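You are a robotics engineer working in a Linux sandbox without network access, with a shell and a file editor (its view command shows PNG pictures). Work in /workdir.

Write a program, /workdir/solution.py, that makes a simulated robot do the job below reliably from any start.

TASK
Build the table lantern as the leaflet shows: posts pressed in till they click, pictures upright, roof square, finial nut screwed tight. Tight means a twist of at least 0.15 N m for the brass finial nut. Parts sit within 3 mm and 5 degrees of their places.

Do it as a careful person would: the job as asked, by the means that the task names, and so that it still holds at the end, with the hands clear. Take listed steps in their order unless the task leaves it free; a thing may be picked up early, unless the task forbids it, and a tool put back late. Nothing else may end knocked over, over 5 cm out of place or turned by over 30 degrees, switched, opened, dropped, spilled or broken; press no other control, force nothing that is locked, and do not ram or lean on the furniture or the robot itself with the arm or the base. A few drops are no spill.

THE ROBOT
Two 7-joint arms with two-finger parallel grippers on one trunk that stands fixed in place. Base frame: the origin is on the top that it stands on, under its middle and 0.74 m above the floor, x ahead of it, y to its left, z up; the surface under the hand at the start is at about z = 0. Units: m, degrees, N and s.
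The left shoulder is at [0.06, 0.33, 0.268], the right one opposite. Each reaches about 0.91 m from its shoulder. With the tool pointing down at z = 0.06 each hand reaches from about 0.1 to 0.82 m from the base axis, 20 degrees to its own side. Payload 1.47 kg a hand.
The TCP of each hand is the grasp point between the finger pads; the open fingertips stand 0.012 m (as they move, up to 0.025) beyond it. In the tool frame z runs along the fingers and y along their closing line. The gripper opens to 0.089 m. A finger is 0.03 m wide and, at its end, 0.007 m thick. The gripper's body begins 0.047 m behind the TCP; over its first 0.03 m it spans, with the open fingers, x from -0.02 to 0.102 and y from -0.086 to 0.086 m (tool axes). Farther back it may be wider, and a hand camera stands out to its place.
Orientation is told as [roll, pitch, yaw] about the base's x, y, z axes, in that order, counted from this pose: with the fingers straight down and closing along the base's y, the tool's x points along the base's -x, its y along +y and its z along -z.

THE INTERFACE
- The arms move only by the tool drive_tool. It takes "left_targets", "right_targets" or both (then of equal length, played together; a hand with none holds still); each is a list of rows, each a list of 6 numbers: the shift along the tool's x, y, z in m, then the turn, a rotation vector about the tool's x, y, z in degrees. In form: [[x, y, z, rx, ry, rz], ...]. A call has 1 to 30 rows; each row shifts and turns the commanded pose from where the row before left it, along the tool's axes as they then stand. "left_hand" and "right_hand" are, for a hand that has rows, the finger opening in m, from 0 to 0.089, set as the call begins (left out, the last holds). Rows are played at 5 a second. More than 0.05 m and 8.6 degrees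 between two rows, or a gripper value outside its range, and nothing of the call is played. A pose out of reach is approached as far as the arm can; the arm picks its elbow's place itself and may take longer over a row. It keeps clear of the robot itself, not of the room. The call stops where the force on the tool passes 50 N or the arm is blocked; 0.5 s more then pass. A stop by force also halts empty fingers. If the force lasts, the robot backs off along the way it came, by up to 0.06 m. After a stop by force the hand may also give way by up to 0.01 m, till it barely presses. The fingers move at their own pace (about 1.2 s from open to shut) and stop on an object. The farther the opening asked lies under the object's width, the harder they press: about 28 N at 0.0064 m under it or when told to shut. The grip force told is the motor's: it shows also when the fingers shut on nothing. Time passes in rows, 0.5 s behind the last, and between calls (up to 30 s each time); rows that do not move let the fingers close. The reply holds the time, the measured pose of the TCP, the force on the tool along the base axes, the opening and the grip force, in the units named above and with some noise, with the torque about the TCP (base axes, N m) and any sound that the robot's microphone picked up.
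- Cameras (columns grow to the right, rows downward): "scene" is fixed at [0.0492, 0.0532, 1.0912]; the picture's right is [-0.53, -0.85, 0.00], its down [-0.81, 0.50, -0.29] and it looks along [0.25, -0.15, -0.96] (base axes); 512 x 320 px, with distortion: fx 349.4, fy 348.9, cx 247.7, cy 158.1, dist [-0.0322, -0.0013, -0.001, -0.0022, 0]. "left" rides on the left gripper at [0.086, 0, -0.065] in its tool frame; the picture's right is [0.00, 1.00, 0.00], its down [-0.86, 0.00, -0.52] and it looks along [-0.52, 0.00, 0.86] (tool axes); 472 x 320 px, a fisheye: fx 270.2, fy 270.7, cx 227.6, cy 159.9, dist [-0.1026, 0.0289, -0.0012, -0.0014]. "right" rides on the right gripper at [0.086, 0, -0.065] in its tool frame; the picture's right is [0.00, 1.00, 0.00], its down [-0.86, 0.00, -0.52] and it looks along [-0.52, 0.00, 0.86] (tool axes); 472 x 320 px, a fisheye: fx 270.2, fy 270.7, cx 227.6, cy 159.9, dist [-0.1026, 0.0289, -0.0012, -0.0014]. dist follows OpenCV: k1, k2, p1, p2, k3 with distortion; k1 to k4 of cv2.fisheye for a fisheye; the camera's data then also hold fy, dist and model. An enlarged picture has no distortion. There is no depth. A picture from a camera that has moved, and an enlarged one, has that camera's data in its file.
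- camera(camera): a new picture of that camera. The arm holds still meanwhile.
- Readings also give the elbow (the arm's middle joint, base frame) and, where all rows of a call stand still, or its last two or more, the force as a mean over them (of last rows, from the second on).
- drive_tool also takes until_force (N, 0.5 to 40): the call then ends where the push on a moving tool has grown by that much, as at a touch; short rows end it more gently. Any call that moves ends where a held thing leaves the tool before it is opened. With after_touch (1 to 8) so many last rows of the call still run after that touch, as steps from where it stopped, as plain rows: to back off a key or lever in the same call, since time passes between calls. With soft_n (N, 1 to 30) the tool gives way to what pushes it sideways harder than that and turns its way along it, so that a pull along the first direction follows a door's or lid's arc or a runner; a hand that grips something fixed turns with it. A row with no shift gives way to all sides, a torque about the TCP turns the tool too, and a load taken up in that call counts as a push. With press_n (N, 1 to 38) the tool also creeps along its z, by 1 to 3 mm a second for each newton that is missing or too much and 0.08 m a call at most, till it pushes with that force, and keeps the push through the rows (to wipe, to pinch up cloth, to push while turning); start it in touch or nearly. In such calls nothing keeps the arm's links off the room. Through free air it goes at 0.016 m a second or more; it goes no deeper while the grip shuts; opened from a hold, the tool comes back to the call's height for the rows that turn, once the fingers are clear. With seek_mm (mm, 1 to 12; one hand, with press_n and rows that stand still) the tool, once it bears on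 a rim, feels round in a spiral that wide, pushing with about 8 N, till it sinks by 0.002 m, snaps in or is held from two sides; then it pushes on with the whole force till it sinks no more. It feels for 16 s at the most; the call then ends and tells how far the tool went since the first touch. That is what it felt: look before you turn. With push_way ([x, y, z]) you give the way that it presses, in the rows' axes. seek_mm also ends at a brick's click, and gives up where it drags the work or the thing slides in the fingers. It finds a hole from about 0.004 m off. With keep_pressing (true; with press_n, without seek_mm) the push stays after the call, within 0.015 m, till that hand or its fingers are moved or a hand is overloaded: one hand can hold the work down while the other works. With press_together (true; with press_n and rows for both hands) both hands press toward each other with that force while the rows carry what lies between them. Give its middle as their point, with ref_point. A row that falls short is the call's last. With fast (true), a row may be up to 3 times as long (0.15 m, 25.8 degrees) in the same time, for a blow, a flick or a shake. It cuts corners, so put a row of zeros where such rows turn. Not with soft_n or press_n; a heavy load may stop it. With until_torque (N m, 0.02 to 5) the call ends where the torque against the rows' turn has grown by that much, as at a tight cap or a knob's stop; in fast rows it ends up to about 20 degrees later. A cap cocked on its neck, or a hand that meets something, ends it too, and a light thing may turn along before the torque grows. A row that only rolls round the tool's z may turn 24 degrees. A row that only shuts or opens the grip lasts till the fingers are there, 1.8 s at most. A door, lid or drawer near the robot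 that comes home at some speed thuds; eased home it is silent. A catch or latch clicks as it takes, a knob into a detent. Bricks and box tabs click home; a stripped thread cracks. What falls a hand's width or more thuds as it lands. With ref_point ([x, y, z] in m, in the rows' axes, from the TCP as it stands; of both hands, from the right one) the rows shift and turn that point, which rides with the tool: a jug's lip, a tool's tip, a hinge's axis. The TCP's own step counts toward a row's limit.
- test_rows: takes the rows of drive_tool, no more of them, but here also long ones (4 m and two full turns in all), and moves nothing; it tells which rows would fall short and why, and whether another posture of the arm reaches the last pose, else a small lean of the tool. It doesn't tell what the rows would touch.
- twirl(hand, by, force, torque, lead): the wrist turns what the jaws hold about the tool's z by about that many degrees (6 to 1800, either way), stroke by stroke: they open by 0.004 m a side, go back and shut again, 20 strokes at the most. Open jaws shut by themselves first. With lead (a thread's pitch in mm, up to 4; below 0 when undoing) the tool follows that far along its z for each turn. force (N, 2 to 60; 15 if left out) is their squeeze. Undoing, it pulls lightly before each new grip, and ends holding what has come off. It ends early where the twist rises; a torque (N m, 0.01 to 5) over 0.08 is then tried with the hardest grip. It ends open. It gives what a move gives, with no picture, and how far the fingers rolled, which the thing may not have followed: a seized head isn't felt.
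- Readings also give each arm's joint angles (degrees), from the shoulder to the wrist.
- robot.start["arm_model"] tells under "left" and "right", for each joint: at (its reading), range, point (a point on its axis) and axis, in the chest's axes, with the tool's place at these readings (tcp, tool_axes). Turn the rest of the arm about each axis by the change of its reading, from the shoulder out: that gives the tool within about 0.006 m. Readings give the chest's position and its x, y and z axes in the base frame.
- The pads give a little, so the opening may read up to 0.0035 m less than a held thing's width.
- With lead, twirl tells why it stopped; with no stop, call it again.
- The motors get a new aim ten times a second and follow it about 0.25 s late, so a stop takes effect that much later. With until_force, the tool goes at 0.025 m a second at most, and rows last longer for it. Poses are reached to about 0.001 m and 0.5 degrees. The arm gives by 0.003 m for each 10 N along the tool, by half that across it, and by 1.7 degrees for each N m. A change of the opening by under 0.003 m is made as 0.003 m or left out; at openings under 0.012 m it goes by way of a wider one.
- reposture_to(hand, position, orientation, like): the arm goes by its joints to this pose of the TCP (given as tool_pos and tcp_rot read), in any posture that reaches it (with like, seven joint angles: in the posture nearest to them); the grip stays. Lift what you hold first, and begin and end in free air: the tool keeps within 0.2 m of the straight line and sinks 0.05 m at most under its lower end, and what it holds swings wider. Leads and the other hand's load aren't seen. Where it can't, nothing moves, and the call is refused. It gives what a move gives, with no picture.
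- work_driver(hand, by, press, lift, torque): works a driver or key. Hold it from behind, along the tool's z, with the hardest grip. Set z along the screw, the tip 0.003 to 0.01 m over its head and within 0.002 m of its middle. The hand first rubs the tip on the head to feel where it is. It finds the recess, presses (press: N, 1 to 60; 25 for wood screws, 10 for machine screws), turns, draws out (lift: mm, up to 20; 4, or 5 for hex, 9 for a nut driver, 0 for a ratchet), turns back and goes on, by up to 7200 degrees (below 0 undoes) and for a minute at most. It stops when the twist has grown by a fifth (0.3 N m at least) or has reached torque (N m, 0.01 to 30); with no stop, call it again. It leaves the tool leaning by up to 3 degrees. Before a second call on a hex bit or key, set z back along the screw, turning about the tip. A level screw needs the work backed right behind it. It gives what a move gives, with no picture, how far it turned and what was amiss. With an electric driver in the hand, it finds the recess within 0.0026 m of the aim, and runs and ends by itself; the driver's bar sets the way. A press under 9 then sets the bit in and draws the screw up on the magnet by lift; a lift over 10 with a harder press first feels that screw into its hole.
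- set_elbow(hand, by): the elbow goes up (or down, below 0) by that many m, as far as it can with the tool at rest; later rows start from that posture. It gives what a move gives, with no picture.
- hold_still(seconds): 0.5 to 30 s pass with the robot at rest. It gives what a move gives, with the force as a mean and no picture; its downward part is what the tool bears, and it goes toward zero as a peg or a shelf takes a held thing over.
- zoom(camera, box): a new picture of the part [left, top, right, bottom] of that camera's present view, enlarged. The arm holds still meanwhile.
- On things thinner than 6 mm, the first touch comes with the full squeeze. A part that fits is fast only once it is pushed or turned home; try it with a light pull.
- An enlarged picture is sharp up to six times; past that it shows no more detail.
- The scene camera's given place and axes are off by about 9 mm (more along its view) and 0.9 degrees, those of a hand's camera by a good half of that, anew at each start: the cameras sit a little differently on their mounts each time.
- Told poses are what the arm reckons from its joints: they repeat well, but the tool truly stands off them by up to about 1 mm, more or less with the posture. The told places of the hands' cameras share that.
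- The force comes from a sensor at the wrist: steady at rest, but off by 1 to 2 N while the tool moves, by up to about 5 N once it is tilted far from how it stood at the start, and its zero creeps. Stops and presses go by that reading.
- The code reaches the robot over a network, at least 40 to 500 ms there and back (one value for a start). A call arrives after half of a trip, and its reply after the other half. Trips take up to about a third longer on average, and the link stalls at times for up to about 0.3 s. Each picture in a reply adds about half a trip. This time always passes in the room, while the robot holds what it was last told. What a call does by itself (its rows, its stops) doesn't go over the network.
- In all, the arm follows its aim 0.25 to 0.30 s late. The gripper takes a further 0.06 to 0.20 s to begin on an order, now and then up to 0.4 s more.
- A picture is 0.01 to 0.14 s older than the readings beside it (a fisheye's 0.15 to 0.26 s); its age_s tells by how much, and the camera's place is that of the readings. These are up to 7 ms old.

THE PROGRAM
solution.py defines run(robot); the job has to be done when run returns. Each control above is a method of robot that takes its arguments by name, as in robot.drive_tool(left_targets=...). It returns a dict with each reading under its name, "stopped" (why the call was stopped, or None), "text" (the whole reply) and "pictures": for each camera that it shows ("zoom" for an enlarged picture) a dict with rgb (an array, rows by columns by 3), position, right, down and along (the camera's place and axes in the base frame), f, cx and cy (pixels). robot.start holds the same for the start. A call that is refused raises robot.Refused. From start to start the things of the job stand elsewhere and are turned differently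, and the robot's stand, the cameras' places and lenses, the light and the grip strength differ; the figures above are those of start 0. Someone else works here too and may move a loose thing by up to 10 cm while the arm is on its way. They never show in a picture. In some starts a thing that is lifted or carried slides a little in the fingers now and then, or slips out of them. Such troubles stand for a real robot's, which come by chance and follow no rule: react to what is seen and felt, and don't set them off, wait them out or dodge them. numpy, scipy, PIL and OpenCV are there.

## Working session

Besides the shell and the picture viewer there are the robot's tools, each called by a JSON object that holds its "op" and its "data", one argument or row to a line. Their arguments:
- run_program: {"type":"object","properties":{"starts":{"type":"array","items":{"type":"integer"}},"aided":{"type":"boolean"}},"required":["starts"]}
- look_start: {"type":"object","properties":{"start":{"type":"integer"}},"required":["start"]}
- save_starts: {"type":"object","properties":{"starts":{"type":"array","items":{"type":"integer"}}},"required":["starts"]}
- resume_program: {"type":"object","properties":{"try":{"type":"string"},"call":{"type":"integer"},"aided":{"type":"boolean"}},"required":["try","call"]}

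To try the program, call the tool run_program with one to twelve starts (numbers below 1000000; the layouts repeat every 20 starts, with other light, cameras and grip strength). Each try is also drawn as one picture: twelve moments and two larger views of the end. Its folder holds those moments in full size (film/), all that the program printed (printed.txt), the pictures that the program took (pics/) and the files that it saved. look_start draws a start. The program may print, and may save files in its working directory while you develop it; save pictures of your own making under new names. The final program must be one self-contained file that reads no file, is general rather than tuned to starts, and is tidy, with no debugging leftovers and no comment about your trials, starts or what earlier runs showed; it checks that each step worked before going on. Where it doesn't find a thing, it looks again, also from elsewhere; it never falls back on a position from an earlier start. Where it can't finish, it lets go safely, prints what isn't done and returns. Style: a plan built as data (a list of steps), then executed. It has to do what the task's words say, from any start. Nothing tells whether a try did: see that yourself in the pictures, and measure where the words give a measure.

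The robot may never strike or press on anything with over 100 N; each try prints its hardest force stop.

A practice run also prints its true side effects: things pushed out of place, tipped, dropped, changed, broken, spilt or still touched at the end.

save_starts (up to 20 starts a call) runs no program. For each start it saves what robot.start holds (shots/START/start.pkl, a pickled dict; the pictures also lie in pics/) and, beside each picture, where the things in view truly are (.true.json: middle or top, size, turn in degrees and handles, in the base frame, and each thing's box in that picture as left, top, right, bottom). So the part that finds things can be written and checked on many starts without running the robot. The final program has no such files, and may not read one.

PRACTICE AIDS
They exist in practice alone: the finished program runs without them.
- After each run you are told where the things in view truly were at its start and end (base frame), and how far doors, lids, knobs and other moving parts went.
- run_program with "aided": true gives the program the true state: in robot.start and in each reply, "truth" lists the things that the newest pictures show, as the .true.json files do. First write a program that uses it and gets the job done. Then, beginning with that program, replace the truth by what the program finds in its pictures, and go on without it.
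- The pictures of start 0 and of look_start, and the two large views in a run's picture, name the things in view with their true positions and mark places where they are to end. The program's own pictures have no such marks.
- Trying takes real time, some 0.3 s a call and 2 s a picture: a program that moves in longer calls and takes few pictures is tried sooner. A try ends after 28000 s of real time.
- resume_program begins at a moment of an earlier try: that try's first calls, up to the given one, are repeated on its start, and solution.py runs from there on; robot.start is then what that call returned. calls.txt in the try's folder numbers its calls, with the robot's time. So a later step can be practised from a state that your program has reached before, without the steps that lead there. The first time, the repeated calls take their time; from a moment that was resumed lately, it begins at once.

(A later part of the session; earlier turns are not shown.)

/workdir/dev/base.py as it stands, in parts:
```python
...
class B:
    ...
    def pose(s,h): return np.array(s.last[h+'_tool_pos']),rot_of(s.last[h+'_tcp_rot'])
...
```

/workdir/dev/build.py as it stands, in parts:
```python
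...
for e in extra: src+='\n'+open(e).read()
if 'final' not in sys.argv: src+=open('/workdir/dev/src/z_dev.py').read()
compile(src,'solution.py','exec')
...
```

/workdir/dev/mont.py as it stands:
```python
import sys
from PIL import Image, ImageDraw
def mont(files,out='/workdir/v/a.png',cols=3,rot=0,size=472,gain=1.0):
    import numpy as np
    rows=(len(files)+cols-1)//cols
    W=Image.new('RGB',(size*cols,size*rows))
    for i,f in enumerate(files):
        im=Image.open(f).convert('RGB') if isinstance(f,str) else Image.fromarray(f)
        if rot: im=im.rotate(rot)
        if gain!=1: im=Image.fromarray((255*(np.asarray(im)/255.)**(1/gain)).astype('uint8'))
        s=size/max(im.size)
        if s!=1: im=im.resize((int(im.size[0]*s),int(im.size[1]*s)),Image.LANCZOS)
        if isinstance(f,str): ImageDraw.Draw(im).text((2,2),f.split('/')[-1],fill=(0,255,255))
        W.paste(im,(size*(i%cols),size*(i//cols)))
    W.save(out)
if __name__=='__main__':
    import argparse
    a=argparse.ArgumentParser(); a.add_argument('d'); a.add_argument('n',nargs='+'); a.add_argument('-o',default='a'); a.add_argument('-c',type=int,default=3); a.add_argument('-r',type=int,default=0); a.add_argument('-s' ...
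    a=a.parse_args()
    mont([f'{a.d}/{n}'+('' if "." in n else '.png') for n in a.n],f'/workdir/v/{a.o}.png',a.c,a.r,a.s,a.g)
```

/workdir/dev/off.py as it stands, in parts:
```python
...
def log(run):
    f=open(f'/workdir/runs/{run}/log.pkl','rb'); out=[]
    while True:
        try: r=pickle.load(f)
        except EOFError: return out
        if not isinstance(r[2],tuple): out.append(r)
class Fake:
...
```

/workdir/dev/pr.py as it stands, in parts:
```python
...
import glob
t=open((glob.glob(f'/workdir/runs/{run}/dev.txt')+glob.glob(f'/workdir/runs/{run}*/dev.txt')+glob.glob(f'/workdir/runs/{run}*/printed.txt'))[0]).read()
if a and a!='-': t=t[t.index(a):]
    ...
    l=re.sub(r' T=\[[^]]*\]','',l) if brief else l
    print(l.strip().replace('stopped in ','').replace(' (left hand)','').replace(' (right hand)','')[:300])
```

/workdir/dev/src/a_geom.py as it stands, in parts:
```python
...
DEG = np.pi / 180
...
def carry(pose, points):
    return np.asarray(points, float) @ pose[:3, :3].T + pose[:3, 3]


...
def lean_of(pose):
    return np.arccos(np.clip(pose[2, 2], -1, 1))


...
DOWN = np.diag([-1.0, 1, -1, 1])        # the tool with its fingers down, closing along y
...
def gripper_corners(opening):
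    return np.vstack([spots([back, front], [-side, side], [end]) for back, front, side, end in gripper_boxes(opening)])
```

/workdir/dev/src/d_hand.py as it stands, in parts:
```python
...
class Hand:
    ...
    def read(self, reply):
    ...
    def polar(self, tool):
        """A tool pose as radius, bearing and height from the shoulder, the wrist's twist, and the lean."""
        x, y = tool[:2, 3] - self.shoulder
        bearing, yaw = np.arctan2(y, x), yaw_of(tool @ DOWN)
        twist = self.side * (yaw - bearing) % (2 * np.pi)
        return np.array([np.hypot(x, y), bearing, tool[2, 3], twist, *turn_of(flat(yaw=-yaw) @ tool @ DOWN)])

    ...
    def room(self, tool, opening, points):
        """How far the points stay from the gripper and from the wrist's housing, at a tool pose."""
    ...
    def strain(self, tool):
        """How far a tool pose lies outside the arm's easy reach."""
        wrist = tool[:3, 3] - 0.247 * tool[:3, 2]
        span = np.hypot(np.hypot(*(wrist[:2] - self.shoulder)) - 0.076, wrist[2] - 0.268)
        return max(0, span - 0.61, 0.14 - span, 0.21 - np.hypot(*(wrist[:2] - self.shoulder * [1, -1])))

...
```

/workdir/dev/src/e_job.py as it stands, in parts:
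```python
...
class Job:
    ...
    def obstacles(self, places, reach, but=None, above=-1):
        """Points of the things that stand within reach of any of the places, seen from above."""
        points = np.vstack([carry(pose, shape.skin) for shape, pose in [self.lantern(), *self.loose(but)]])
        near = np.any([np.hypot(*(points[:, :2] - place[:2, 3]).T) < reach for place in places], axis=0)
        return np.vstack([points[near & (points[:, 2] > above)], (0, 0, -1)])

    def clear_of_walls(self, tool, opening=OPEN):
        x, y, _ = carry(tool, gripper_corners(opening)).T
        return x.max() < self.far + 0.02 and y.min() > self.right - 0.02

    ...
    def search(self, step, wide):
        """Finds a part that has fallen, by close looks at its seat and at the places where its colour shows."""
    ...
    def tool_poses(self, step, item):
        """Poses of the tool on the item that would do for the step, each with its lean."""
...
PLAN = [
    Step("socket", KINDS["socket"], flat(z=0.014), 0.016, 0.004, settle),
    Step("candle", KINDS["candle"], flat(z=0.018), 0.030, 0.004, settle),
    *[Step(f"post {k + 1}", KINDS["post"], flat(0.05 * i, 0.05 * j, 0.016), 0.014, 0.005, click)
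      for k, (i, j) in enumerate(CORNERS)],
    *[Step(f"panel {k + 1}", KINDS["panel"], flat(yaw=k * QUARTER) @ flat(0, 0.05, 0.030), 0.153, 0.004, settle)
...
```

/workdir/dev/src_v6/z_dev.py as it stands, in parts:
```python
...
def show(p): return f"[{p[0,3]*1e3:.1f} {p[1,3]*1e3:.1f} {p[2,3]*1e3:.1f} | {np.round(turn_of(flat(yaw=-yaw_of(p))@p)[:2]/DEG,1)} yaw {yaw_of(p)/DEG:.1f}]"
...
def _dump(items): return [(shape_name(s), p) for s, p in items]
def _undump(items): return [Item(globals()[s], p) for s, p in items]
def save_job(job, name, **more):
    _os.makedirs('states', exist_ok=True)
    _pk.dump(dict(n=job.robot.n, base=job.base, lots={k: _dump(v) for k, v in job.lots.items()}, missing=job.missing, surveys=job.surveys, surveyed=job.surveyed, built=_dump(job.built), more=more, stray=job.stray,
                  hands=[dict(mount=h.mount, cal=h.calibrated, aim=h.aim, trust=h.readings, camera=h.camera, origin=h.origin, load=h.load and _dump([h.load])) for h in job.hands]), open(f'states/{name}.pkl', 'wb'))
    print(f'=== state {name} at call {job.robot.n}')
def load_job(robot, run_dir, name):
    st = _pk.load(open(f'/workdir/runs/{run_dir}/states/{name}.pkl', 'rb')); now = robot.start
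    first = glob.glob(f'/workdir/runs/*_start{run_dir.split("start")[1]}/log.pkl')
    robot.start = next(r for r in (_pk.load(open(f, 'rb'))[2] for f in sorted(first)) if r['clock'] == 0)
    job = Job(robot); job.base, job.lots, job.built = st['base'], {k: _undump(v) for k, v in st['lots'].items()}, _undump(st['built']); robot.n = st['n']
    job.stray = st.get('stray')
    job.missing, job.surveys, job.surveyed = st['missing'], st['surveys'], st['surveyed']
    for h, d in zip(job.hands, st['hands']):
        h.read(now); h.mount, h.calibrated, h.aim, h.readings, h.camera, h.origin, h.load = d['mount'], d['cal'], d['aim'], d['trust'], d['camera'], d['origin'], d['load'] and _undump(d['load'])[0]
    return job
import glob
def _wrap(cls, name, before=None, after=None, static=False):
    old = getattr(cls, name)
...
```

```bash
cd /workdir && awk '/STEP post 3/,0' runs/027_start48/dev.txt | sed 's/ g=[0-9.]*//; s/stopped in row/row/; s/(right hand)//; s/drive //' | cut -c1-215 | head -60; grep "find POST\|find BASE\|CAL" runs/027_start48/dev.txt
```

```text
STEP post 3
    chose right [369.5 81.1 142.0 | [0. 0.] yaw -110.6] lean 0 polar [  0.51 163.63] room 12.8 cost 27.8
  #209 370s r10 right_hand=0.04 p=[369.4,81.0,250.2] r=[-0.1,-0.2,-110.5] F=[0.3,-0.2,-0.2] T=[0.05,0.04,-0.01] o=40.0 J=[19,10,37,104,-6,69,-12] 
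    fit 210 POST [369.0 80.4 8.0 | [0. 0.] yaw -110.8] d=[ 0.8 -0.2  0. ] [ 0.   0.  -0.2] score 0.77 n 87
  #211 372s r3  p=[368.7,80.4,210.2] r=[0.2,-0.1,-111.0] F=[0.1,-0.5,-0.2] T=[0.1,0.01,0.0] o=40.0 J=[19,11,37,109,-8,63,-10] 
  #212 375s r4 until_force=6 p=[369.0,80.2,141.9] r=[-0.1,0.2,-110.9] F=[0.2,-0.3,-0.1] T=[0.06,0.02,0.0] o=40.0 J=[20,16,35,114,-12,52,-8] 
  #213 376s r2 right_hand=0.0 p=[368.9,80.2,141.6] r=[-0.1,0.2,-110.9] F=[0.3,-0.3,-0.1] T=[0.06,0.03,-0.01] o=17.9 J=[20,16,35,114,-12,52,-8] 
  #214 378s r4  p=[369.0,80.0,172.3] r=[-0.1,0.2,-110.9] F=[0.1,-0.2,-0.5] T=[0.04,0.01,-0.01] o=17.9 J=[20,14,36,112,-9,57,-9] 
  #216 383s r24  p=[288.0,-257.0,199.1] r=[0.1,-0.1,-164.6] F=[0.2,-0.5,-0.7] T=[0.09,0.02,-0.01] o=17.9 J=[0,-50,15,160,12,69,-9] 
    fit 217 POST [286.3 -256.2 64.4 | [ 0.1 -0.5] yaw -164.6] d=[ 0.6 -1.4  6.9] [ 0.  -0.4 -0. ] score 0.53 n 94
    fit 217 POST [283.0 -257.2 63.8 | [ 0.1 -1.3] yaw -164.6] d=[ 2.2 -1.4  6.3] [ 0.  -1.2 -0. ] score 0.57 n 95
    in hand moved [-4.9 -0.7  1.7] [0. 0. 0.]
    fit 218 BASE+SOCK+CAND+POST [323.0 -195.5 0.0 | [0. 0.] yaw 15.4] d=[-0.1 -0.1  0. ] [0.  0.  0.1] score 0.73 n 193
  #219 386s r3  p=[292.7,-256.8,171.6] r=[0.0,-0.1,-164.6] F=[0.2,-0.3,-0.5] T=[0.06,0.03,-0.01] o=17.9 J=[1,-46,16,163,13,63,-9] 
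  #220 387s r11 until_force=4 p=[293.5,-256.8,164.7] r=[0.1,-0.2,-164.6] F=[0.0,-0.5,0.1] T=[0.06,0.02,0.0] o=17.9 J=[1,-46,16,164,13,62,-9] row 4 : FORCE
    touch [-0.1 0.9 13.4 | [ 0.1 -0.2] yaw 0.0]
  #221 388s r9 until_force=9 p=[294.0,-256.6,164.5] r=[0.1,-0.1,-164.6] F=[0.5,0.1,-0.3] T=[0.01,0.0,-0.01] o=17.9 J=[1,-46,16,164,13,62,-9] row 3 : FORCE
    touch [-0.9 0.8 13.2 | [ 0.1 -0.1] yaw 0.0]
  #222 389s r2  p=[294.4,-256.4,167.6] r=[0.1,-0.2,-164.6] F=[0.3,-0.2,-0.6] T=[0.04,0.03,-0.01] o=17.9 J=[1,-46,16,163,13,62,-9] 
  #223 391s r10 until_force=4 p=[294.1,-256.1,151.6] r=[-0.2,0.1,-164.7] F=[0.0,-0.1,0.5] T=[0.08,-0.02,-0.02] o=17.9 J=[1,-44,17,165,14,58,-9] row 7 : FORCE
    touch [-1.6 -0.4 0.3 | [-0.2  0.1] yaw -0.1]
  #224 393s r21 until_force=19 p=[294.5,-256.0,151.1] r=[-0.3,0.0,-164.7] F=[-0.7,0.0,1.1] T=[0.15,0.1,-0.03] o=17.9 J=[1,-44,17,165,14,58,-9] row 6 : FORCE
    touch [-1.8 -0.6 -0.2 | [-0.3  0. ] yaw -0.1]
  #225 397s r21 until_force=25 p=[297.8,-254.7,136.3] r=[-0.1,0.7,-164.7] F=[-1.2,-0.3,0.3] T=[0.09,-0.07,-0.03] o=17.9 J=[2,-42,17,167,14,54,-9] row 16 : FORCE
    touch [-7.0 -0.5 -15.0 | [-0.1  0.7] yaw -0.1]
  #226 399s r21 until_force=33 p=[298.8,-254.1,135.7] r=[0.1,0.6,-164.7] F=[-2.9,-1.1,2.5] T=[0.14,-0.27,-0.01] o=17.9 J=[2,-41,18,167,14,54,-9] row 9 : FORCE
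    touch [-7.9 -0.3 -15.6 | [0.1 0.6] yaw -0.1]
post 3: the post does not click
=== state r226 at call 226
  #227 401s hold_ r0 seconds=1.5 p=[298.1,-254.5,135.9] r=[0.0,1.0,-164.7] F=[-0.5,0.2,0.5] T=[0.11,-0.24,-0.01] o=17.9 J=[2,-42,17,167,14,54,-9] 
  #228 403s r4  p=[297.6,-255.4,166.1] r=[0.1,0.6,-164.8] F=[0.6,-0.2,-1.0] T=[0.05,0.07,-0.01] o=17.9 J=[2,-45,16,164,13,61,-9] 
  #230 408s r26  p=[290.9,-260.6,200.4] r=[-0.3,-0.1,105.3] F=[0.1,-0.4,-0.5] T=[0.08,0.0,-0.01] o=17.9 J=[-25,-58,35,158,30,77,62] 
    fit 231 POST [289.2 -248.3 72.6 | [-0.3 -3.2] yaw 105.3] d=[ 0.2 -0.3 15.3] [-0.  -3.1 -0. ] score 0.46 n 70
    fit 231 POST [286.0 -236.3 61.2 | [-0.3 -9.1] yaw 105.3] d=[-1.1 -0.3  2.4] [-0. -9. -0.] score 0.48 n 103
    in hand moved [0. 0. 0.] [0. 0. 0.]
    fit 232 BASE+SOCK+CAND+POST [322.5 -195.1 0.0 | [0. 0.] yaw 14.8] d=[-0.4  0.5  0. ] [ 0.   0.  -0.5] score 0.71 n 171
  #233 411s r3  p=[289.9,-259.8,171.2] r=[-0.2,0.0,104.9] F=[0.0,-0.5,-0.2] T=[0.09,-0.01,0.0] o=17.9 J=[-24,-58,38,162,33,72,62] 
  #234 413s r10 until_force=4 p=[289.4,-259.7,149.3] r=[-0.1,-0.1,104.9] F=[-0.5,-0.4,0.8] T=[0.03,0.04,0.0] o=17.9 J=[-23,-56,40,165,35,68,62] row 7 : FORCE
    touch [0.9 -2.4 -2.0 | [-0.1 -0.1] yaw 0.1]
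  #235 414s r21 until_force=19 p=[290.3,-259.5,149.3] r=[-0.1,0.0,105.0] F=[-0.2,-0.8,0.2] T=[0.09,0.02,0.0] o=17.9 J=[-23,-55,40,164,35,67,62] row 6 : FORCE
    touch [0.6 -3.3 -2.0 | [-0.1 -0. ] yaw 0.2]
  #236 416s r21 until_force=25 p=[290.4,-259.3,149.3] r=[-0.2,0.0,104.7] F=[0.1,-0.5,0.3] T=[0.07,-0.03,0.0] o=17.9 J=[-23,-55,40,164,35,67,63] row 7 : FORCE
    touch [0.8 -3.7 -2.0 | [-0.2 -0. ] yaw -0.1]
  #237 419s r21 until_force=33 p=[291.3,-259.1,149.2] r=[0.1,0.0,105.0] F=[0.5,-0.3,0.2] T=[0.07,0.01,-0.01] o=17.9 J=[-23,-54,40,164,35,67,63] row 9 : FORCE
    touch [0.8 -3.9 -2.1 | [0.1 0. ] yaw 0.2]
post 3: the post does not click
=== state r237 at call 237
  #238 421s hold_ r0 seconds=1.5 p=[289.6,-259.7,149.1] r=[-0.5,-0.1,105.0] F=[0.2,-0.1,-0.2] T=[0.04,-0.01,0.0] o=17.9 J=[-23,-56,40,165,35,67,63] 
  #239 422s r4  p=[289.6,-259.6,179.4] r=[-0.4,-0.1,105.0] F=[-0.2,-0.2,-0.5] T=[0.05,-0.04,-0.01] o=17.9 J=[-23,-58,36,161,32,73,63] 
  #241 424s r3  p=[288.4,-260.4,200.3] r=[-0.1,0.0,104.5] F=[0.0,-0.4,-0.3] T=[0.08,-0.02,0.0] o=17.9 J=[-24,-58,34,158,29,77,64] 
    fit 242 POST [289.1 -261.1 42.9 | [-0.1  2.1] yaw 104.5] d=[ -0.6   0.4 -14.2] [-0.   2.1 -0. ] score 0.56 n 107
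    in hand moved [ 5.5  0.2 22.1] [0.  2.1 0. ]
    fit 243 BASE+SOCK+CAND+POST [321.9 -195.3 0.0 | [0. 0.] yaw 15.0] d=[-0.7 -0.   0. ] [0.  0.  0.2] score 0.72 n 159
  #244 425s r1  p=[288.2,-261.3,193.0] r=[-0.4,-2.3,105.0] F=[0.1,-0.3,-0.4] T=[0.06,0.0,-0.01] o=17.9 J=[-24,-58,33,160,30,76,62] 
  #245 428s r10 until_force=4 p=[288.6,-260.9,152.6] r=[-0.4,-2.2,105.1] F=[0.2,-0.3,-0.1] T=[0.05,0.02,0.0] o=17.9 J=[-22,-55,37,165,34,68,62] 
    touch [0.5 -2.4 -20.7 | [-0.4 -0.1] yaw 0.1]
post 3: the post 3 does not go in
=== state r245 at call 245
  #246 430s hold_ r0 seconds=1.5 p=[288.7,-260.9,152.9] r=[-0.4,-2.2,105.1] F=[0.2,-0.4,-0.1] T=[0.06,0.02,0.0] o=17.9 J=[-22,-55,37,165,34,68,62] 
  #247 431s r4  p=[288.4,-260.6,183.1] r=[0.0,-2.2,105.0] F=[0.2,-0.5,-0.5] T=[0.1,0.01,0.0] o=17.9 J=[-24,-57,34,161,31,74,62] 
    find BASE 1 1.51 [317.9 -194.6 0.0 | [0. 0.] yaw 15.5] moved 373
CAL left [-4.53  0.94  4.62] [-0.28  0.3  -0.33] [324.2 -195.5 0.0 | [0. 0.] yaw 15.3]
CAL right [-4.75 -2.82  5.22] [0.29 0.61 0.62] [322.5 -195.4 0.0 | [0. 0.] yaw 15.3]
    find POST 5 1.14 [359.9 57.2 0.0 | [0. 0.] yaw -110.1] moved 364
    find BASE+SOCK 1 1.76 [323.2 -195.2 0.0 | [0. 0.] yaw 15.2] moved 1
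    find POST 5 1.23 [360.2 56.8 0.0 | [0. 0.] yaw -110.6] moved 1
```

View /workdir/runs/027_start48/film.png

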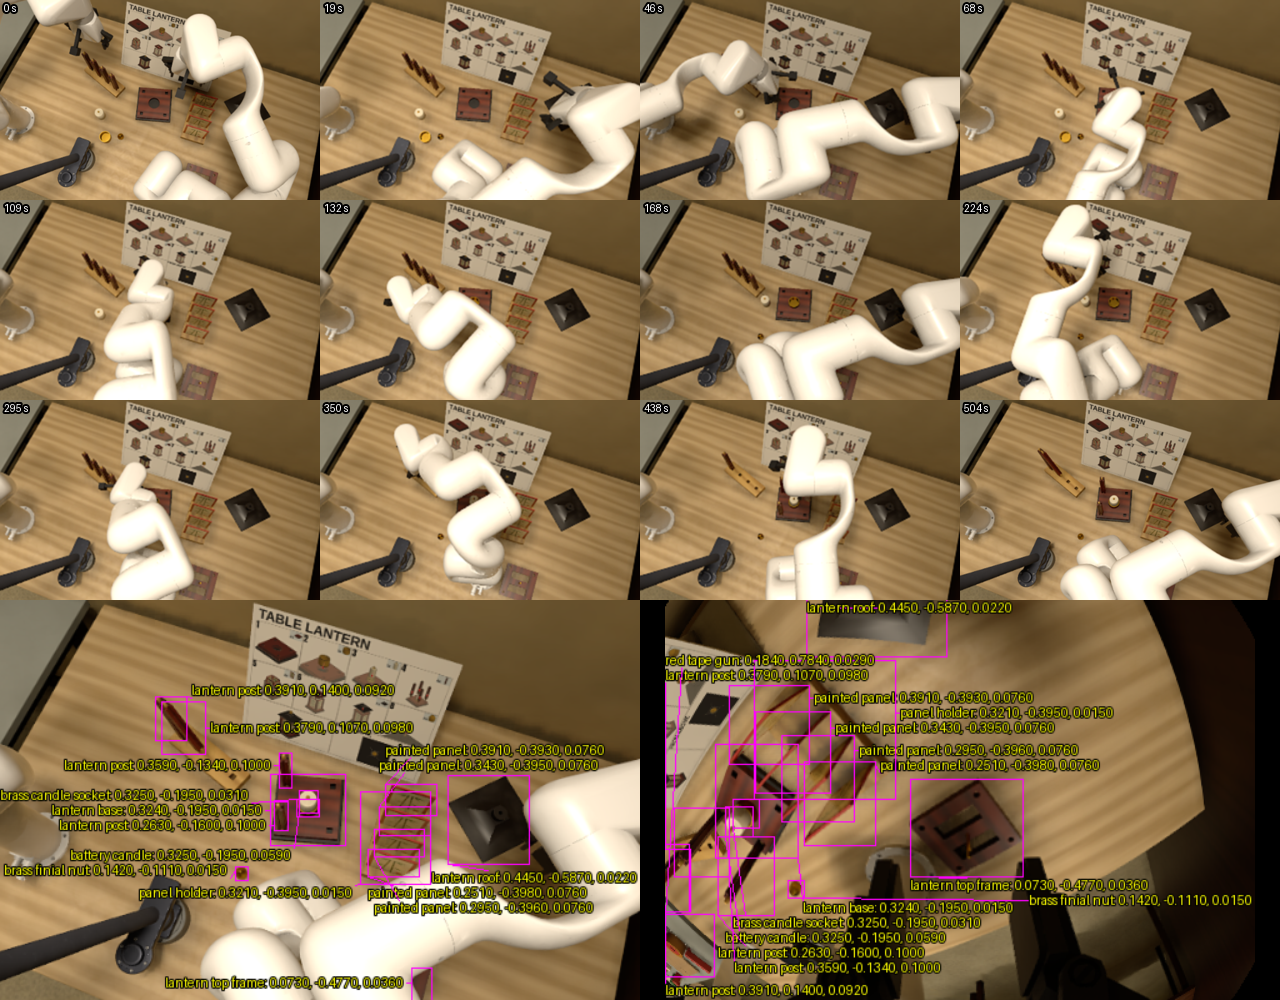

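```bash
cd /workdir && ls runs/027_start48/fits | grep "^21[07]\|^231\|^242"; python3 - <<'E'
exec(open('/workdir/dev/off.py').read())
import re
L=log('027_start48')
for n in (217,231,242):
    print(n,[(t['centre'],t['yaw'],t['tilt']) for t in L[n][2]['truth'] if t['name']=='lantern post' and t['centre'][2]>.11])
for d in sorted(glob.glob('/workdir/runs/02[247]_*')):
    if not os.path.exists(d+'/dev.txt'): continue
    ls=open(d+'/dev.txt').read().split('\n'); out=[]
    for i,l in enumerate(ls):
        if 'in hand moved' in l:
            j=i-1
            while ls[j-1].startswith('    fit'): j-=1
            out.append(ls[j].split()[2][:2]+'/'.join(re.search(r'score (\S+)',x).group(1)[2:] for x in ls[j:i]))
    print(d.split('/')[-1],' '.join(out[:14]))
E
python3 dev/mont.py runs/027_start48/fits 217.jpg $(ls runs/027_start48/fits | grep "^217_") 231.jpg -s 480
```

```text
210.jpg
217.jpg
217_32.jpg
231.jpg
231_35.jpg
242.jpg
217 [([0.288, -0.257, 0.148], -165.0, 0)]
231 [([0.291, -0.255, 0.165], 105.0, 5)]
242 [([0.288, -0.255, 0.165], 104.0, 5)]
022_start20 SO90 CA81 PO75 PO85 PO74 PO75 PA86 PA84 PA85 PA83 FR94 RO97 NU89 NU83
022_start22 SO92 CA89 PO80 PO87 PO86 PO76 PA87 PA92 PA88 PA92 FR94 RO98 NU82
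022_start23 
022_start27 SO93 CA88 PO78 PO83 PO84 PO84 PA91 PA75 PA90 PA84 FR97 RO97 NU87
022_start29 
022_start30 SO99 CA78 PO75 PO72 PO80 PO77 PA89 PA90 PA95 PA95 FR00 RO97 NU91
022_start31 SO81 CA83 PO76 PO81 PO91 PO85 PA91 PA94 PA92 PA94 FR97 RO95 NU83
022_start32 
022_start33 
022_start35 
022_start36 
022_start37 SO79 CA94 PO70 PO69 PO87 PO67 PA86 PA85 PA83 PA83 FR98 RO96 NU89
024_start40 SO81 CA86 PO81 PO80 PO89 PO87 PA92 PA95 PA95 PA83 FR96 RO95 NU87
024_start43 SO86 CA91 PO81 PO77 PO78 PO83 PA87 PA81 PA87 PA80 FR98 RO98 NU89
024_start49 SO89 CA80 PO79 PO77 PO82 PO89 PA92 PA89 PA95 PA92 FR97 RO88 NU89
024_start52 SO89 CA89 PO72 PO76 PO70 PO64 PA71 PA87 PA86 PA78 FR93 RO54/55 NU90 NU92
024_start53 SO86 CA82 PO65 PO54/54 PO70 PO62 PA94 PA90 PA92 PA95 FR97 RO99 NU91
024_start55 SO91 CA85 PO81 PO75 PO78 PO62 PA92 PA91 PA89 PA88 FR94 RO97 NU88
024_start56 SO91 CA81 PO81 PO88 PO81 PO84 PA90 PA94 PA94 PA95 FR99 RO93 NU91
024_start58 SO93 CA86 PO77 PO78 PO81 PO83 PA80 PA92 PA90 PA90 FR93 RO96 NU82
027_start41 SO68
027_start44 SO83
027_start45 SO93 CA85 PO81 PO72 PO78 PO77 PA83 PA80 PA83 PA85 FR97 RO94
027_start46 SO87
027_start48 SO90 CA73 PO80 PO67 PO53/57 PO46/48 PO56 PO48/49 PO47/49 PO50/46 PO44/48
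027_start54 SO85
027_start57 SO75
027_start59 SO92 CA83 PO81 PO84 PO83 PO82 PA87 PA89 PA87 PA88 FR97 RO97 NU79
```

View /workdir/v/a.png

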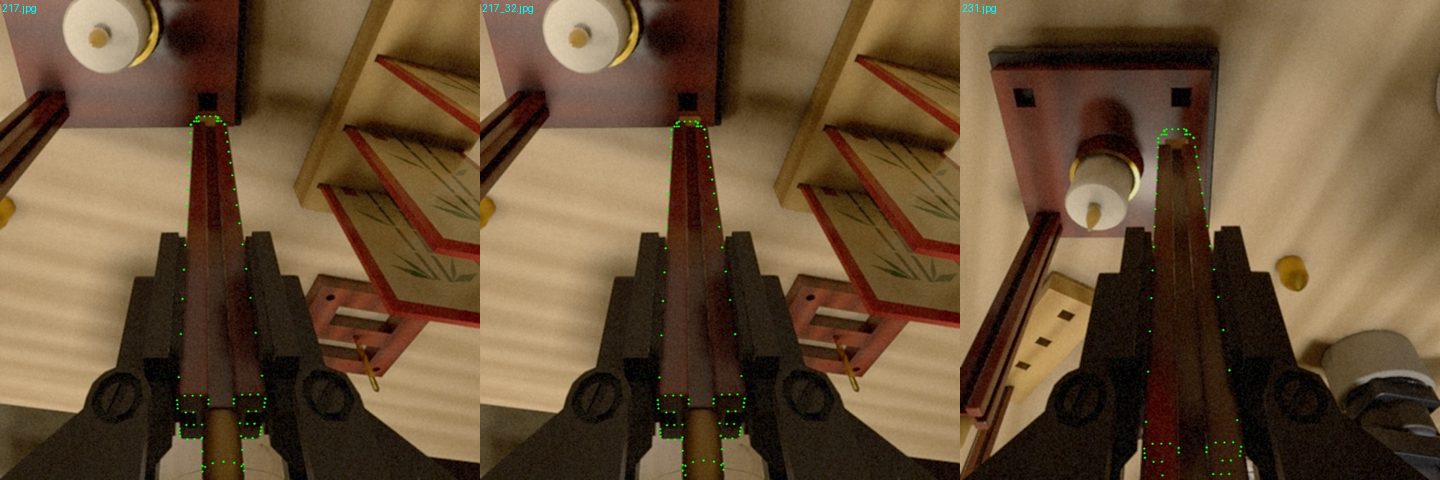

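```bash
cd /workdir && cat > dev/t23.py <<'E'
exec(open('/workdir/dev/off.py').read())
src=open('/workdir/dev/src/z_dev.py').read()
exec(src[src.index('def _undump'):src.index('def save_job')]); import pickle as _pk
exec(src[src.index('def load_job'):src.index('import glob\n')])
for run in sys.argv[1:]:
    t=open(f'/workdir/runs/{run}/dev.txt').read().split('\n')
    i=next(i for i,l in enumerate(t) if 'within reach' in l); st=t[i+1].split()[2]
    L=log(run); r=Fake(L[int(st[1:])][2] if 'left_tool_pos' in L[int(st[1:])][2] else L[0][2]); job=load_job(r,run,st); step=PLAN[len(job.built)]
    item=job.lots[step.kind.name][0]; print(run,st,show(item.pose),'tilt',round(lean_of(item.pose)/DEG),'axis',np.round(item.pose[:3,2],2), 'far',job.far)
    for l in t[i-6:i]:
        if 'test' in l or 'locate' in l: print('   ',l[:230])
    for tool,lean in job.tool_poses(step,item):
        ob=job.obstacles([item.pose],.3,item)
        print('  tool',show(tool@DOWN),'low',round(carry(tool,gripper_corners(step.kind.width))[:,2].min(),4),job.clear_of_walls(tool,step.kind.gap),[(h.name,'r %.2f tw %.0f room %.0f strain %.0f'%(h.polar(tool)[0],h.polar(tool)[3]/DEG,1e3*h.room(tool,step.kind.gap,ob),1e3*h.strain(tool))) for h in job.hands])
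E
python3 dev/t23.py 027_start41 027_start44 027_start54 027_start57 027_start45; grep "locate\|strays" runs/027_start45/dev.txt | tail -22 | cut -c1-200 | head -12;  grep "locate\|strays\|DROP" runs/027_start59/dev.txt | cut -c1-140
```

```text
027_start41 r152 [471.9 18.1 17.4 | [4.000e-02 8.766e+01] yaw -173.45] tilt 88 axis [-0.99 -0.11  0.04] far 0.755734300627128
      #147 test: right hand would fall short: row 8, 9 (row 8: the arm is stretched; short by 0.045 m and 2.0 degrees; no clear posture reaches the last pose from here; it does with the tool turned by [30.0, 2.0, 0.0] degrees about th
      #148 test: right hand would fall short: row 8, 9 (row 8: the arm is stretched; short by 0.086 m and 5.0 degrees; no clear posture reaches the last pose from here)
      #149 test: right hand would fall short: row 8, 9 (row 8: the arm is stretched; short by 0.009 m and 1.0 degrees; no clear posture reaches the last pose from here)
      #150 test: right hand would fall short: row 9 (row 9: the arm would meet the other arm; short by 0.146 m and 19.0 degrees; no clear posture reaches the last pose from here)
      #151 test: right hand would fall short: row 8 (row 8: the arm would meet the other arm; short by 0.102 m and 17.0 degrees; no clear posture reaches the last pose from here)
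        locate 138 [129.7 315.3 22.6 | [-7.8 20.4] yaw 148.6] tilt 22 score 1.00 n 24 cpu 4
  tool [445.6 15.1 30.6 | [  0. -20.] yaw 6.52] low 0.0025 True [('right', 'r 0.52 tw 35 room 0 strain 0'), ('left', 'r 0.50 tw 46 room 0 strain 0')]
027_start44 r153 [98.0 336.1 23.8 | [4.000e-02 9.227e+01] yaw 25.68] tilt 92 axis [ 0.9   0.43 -0.04] far 0.7512835837078553
      #148 test: right hand would fall short: row 8 (row 8: the arm would meet the other arm; short by 0.135 m and 22.0 degrees; no clear posture reaches the last pose from here)
        locate 135 [98.0 336.1 23.8 | [ 0.  92.3] yaw 25.7] tilt 92 score 0.86 n 63 cpu 5
      #151 test: left hand would fall short: row 8, 9 (row 8: the arm would meet the robot's body; short by 0.045 m and 0.0 degrees; no clear posture reaches the last pose from here)
      #153 test: right hand would fall short: row 7, 8, 9 (row 7: the arm is stretched; short by 0.152 m and 5.0 degrees; no clear posture reaches the last pose from here)
  tool [120.3 346.9 30.6 | [ -0. -20.] yaw -154.35] low 0.0025 True [('right', 'r 0.68 tw 239 room 123 strain 63'), ('left', 'r 0.06 tw 190 room 123 strain 69')]
027_start54 r124 [477.1 204.3 18.7 | [ 0.26 90.15] yaw 16.26] tilt 90 axis [ 0.96  0.28 -0.  ] far 0.7540905173237802
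        locate 118 [477.1 204.3 18.7 | [ 0.3 90.1] yaw 16.3] tilt 90 score 0.75 n 257 cpu 12
  tool [502.4 211.6 30.6 | [  0. -20.] yaw -163.90] low 0.0025 True [('right', 'r 0.70 tw 215 room 0 strain 84'), ('left', 'r 0.46 tw 211 room 0 strain 0')]
027_start57 r151 [32.5 75.1 19.9 | [ 0.39 88.61] yaw 69.91] tilt 89 axis [0.35 0.94 0.02] far 0.7340487920140979
      #145 test: right hand would fall short: row 4, 5, 6, 7 (row 4: the arm would meet the other arm; short by 0.003 m and 4.0 degrees; no clear posture reaches the last pose from here; it does with the tool turned by [29.0, 8.0, 0.0
        locate 134 [32.5 75.1 19.9 | [ 0.4 88.6] yaw 69.9] tilt 89 score 0.84 n 213 cpu 12
      #151 test: right hand would fall short: row 3, 4, 5, 6, 7, 8, 9 (row 3: the arm would meet the other arm; short by 0.006 m and 9.0 degrees; another posture of the arm reaches the last pose)
  tool [41.4 99.2 30.6 | [ -0. -20.] yaw -110.34] low 0.0025 True [('right', 'r 0.43 tw 203 room 238 strain 58'), ('left', 'r 0.23 tw 344 room 238 strain 64')]
027_start45 r514 [634.1 95.8 9.1 | [-0.16 88.65] yaw 146.10] tilt 89 axis [-0.83  0.56  0.02] far 0.7497137109217166
      #508 test: left hand would fall short: row 11 (row 11: the arm is stretched; short by 0.005 m and 3.0 degrees; another posture of the arm reaches the last pose)
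        locate 507 [634.1 95.8 9.1 | [-0.2 88.6] yaw 146.1] tilt 89 score 0.90 n 83 cpu 3
  tool [618.6 106.1 30.0 | [ -0. -10.] yaw -33.79] low 0.0025 True [('right', 'r 0.71 tw 72 room 0 strain 11'), ('left', 'r 0.60 tw 348 room 0 strain 0')]
    locate 554 [648.6 -372.9 18.5 | [ 11.4 104.2] yaw 69.4] tilt 105 score 0.91 n 55 cpu 1
    locate 563 [397.0 -252.9 27.6 | [ -4.9 111.5] yaw 5.9] tilt 112 score 0.54 n 50 cpu 6
    locate 563 [396.9 -253.3 27.8 | [ 26.4 109.4] yaw 21.5] tilt 113 score 0.56 n 50 cpu 2
    strays ['[616.0 108.0 0.0 | [0. 0.] yaw 162.7]', '[716.0 -344.0 0.0 | [0. 0.] yaw -150.8]', '[684.0 -340.0 0.0 | [0. 0.] yaw 162.7]']
    locate 601 [636.7 101.5 7.6 | [-0.3 81. ] yaw 153.0] tilt 81 score 1.00 n 12 cpu 1
    locate 611 [669.6 -364.6 -4.2 | [-20.2 -20.2] yaw 0.0] tilt 29 score 0.00 n 0 cpu 0
    strays ['[620.0 112.0 0.0 | [0. 0.] yaw 116.2]', '[712.0 -340.0 0.0 | [0. 0.] yaw -150.8]', '[680.0 -340.0 0.0 | [0. 0.] yaw -34.6]']
    locate 647 [635.2 96.4 12.1 | [ 0.  90.2] yaw 146.7] tilt 90 score 0.97 n 39 cpu 2
    locate 657 [674.8 -360.7 5.0 | [ 2.2 79. ] yaw 2.0] tilt 79 score 0.56 n 75 cpu 1
    locate 657 [717.0 -380.8 22.9 | [ 0.2 96.5] yaw 162.2] tilt 97 score 0.38 n 87 cpu 2
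    locate 666 [665.6 -364.6 -4.2 | [-20.2 -20.2] yaw 0.0] tilt 29 score 0.00 n 0 cpu 0
    strays ['[464.0 -320.0 0.0 | [0. 0.] yaw 0.0]', '[616.0 104.0 0.0 | [0. 0.] yaw -150.8]', '[440.0 -232.0 0.0 | [0. 0.] yaw -57.8]']
DROP candle [298.8 135.5 138.5 | [-19.8  -0.2] yaw -0.3]
    strays ['[268.0 108.0 0.0 | [0. 0.] yaw 0.0]', '[112.0 328.0 0.0 | [0. 0.] yaw 105.0]', '[120.0 372.0 0.0 | [0. 0.] yaw -129.0]']
    locate 114 [283.7 135.1 18.2 | [ 0.  89.4] yaw -136.3] tilt 89 score 0.71 n 251 cpu 11
DROP top frame [366.6 -301.6 215.8 | [-0.2 -0.1] yaw -40.1]
    strays ['[388.0 -288.0 0.0 | [0. 0.] yaw -41.0]', '[436.0 -324.0 0.0 | [0. 0.] yaw 151.9]', '[376.0 -316.0 0.0 | [0. 0.] yaw -15.6]']
    locate 386 [382.5 -289.8 23.8 | [18.8 -2.9] yaw 141.2] tilt 19 score 0.95 n 618 cpu 25
DROP roof [507.6 -358.3 272.3 | [ 0.1 -0.2] yaw 12.4]
    strays ['[508.0 -356.0 0.0 | [0. 0.] yaw -161.2]', '[512.0 -388.0 0.0 | [0. 0.] yaw 4.3]', '[540.0 -348.0 0.0 | [0. 0.] yaw -161.2]']
    locate 458 [507.0 -358.3 0.1 | [0.  0.3] yaw 12.3] tilt 0 score 0.91 n 336 cpu 10
DROP finial nut [317.0 87.4 140.8 | [-6.4 23.9] yaw 0.1]
    strays ['[256.0 84.0 0.0 | [0. 0.] yaw 0.0]', '[424.0 184.0 0.0 | [0. 0.] yaw 69.7]', '[424.0 232.0 0.0 | [0. 0.] yaw 93.0]']
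    locate 532 [256.0 86.5 1.2 | [ 0.1 -1.3] yaw 0.0] tilt 1 score 0.65 n 162 cpu 5
    locate 532 [256.0 86.5 1.1 | [ 0.1 -1.2] yaw 0.0] tilt 1 score 0.66 n 162 cpu 4
    locate 541 [453.5 196.0 12.6 | [ 0.2 87.7] yaw 178.5] tilt 88 score 0.55 n 96 cpu 5
    locate 541 [452.2 179.3 13.6 | [-1.9 83.4] yaw 175.6] tilt 83 score 0.51 n 37 cpu 4
    locate 550 [453.4 237.3 10.6 | [ 0.4 83.9] yaw 178.6] tilt 84 score 1.00 n 15 cpu 5
```

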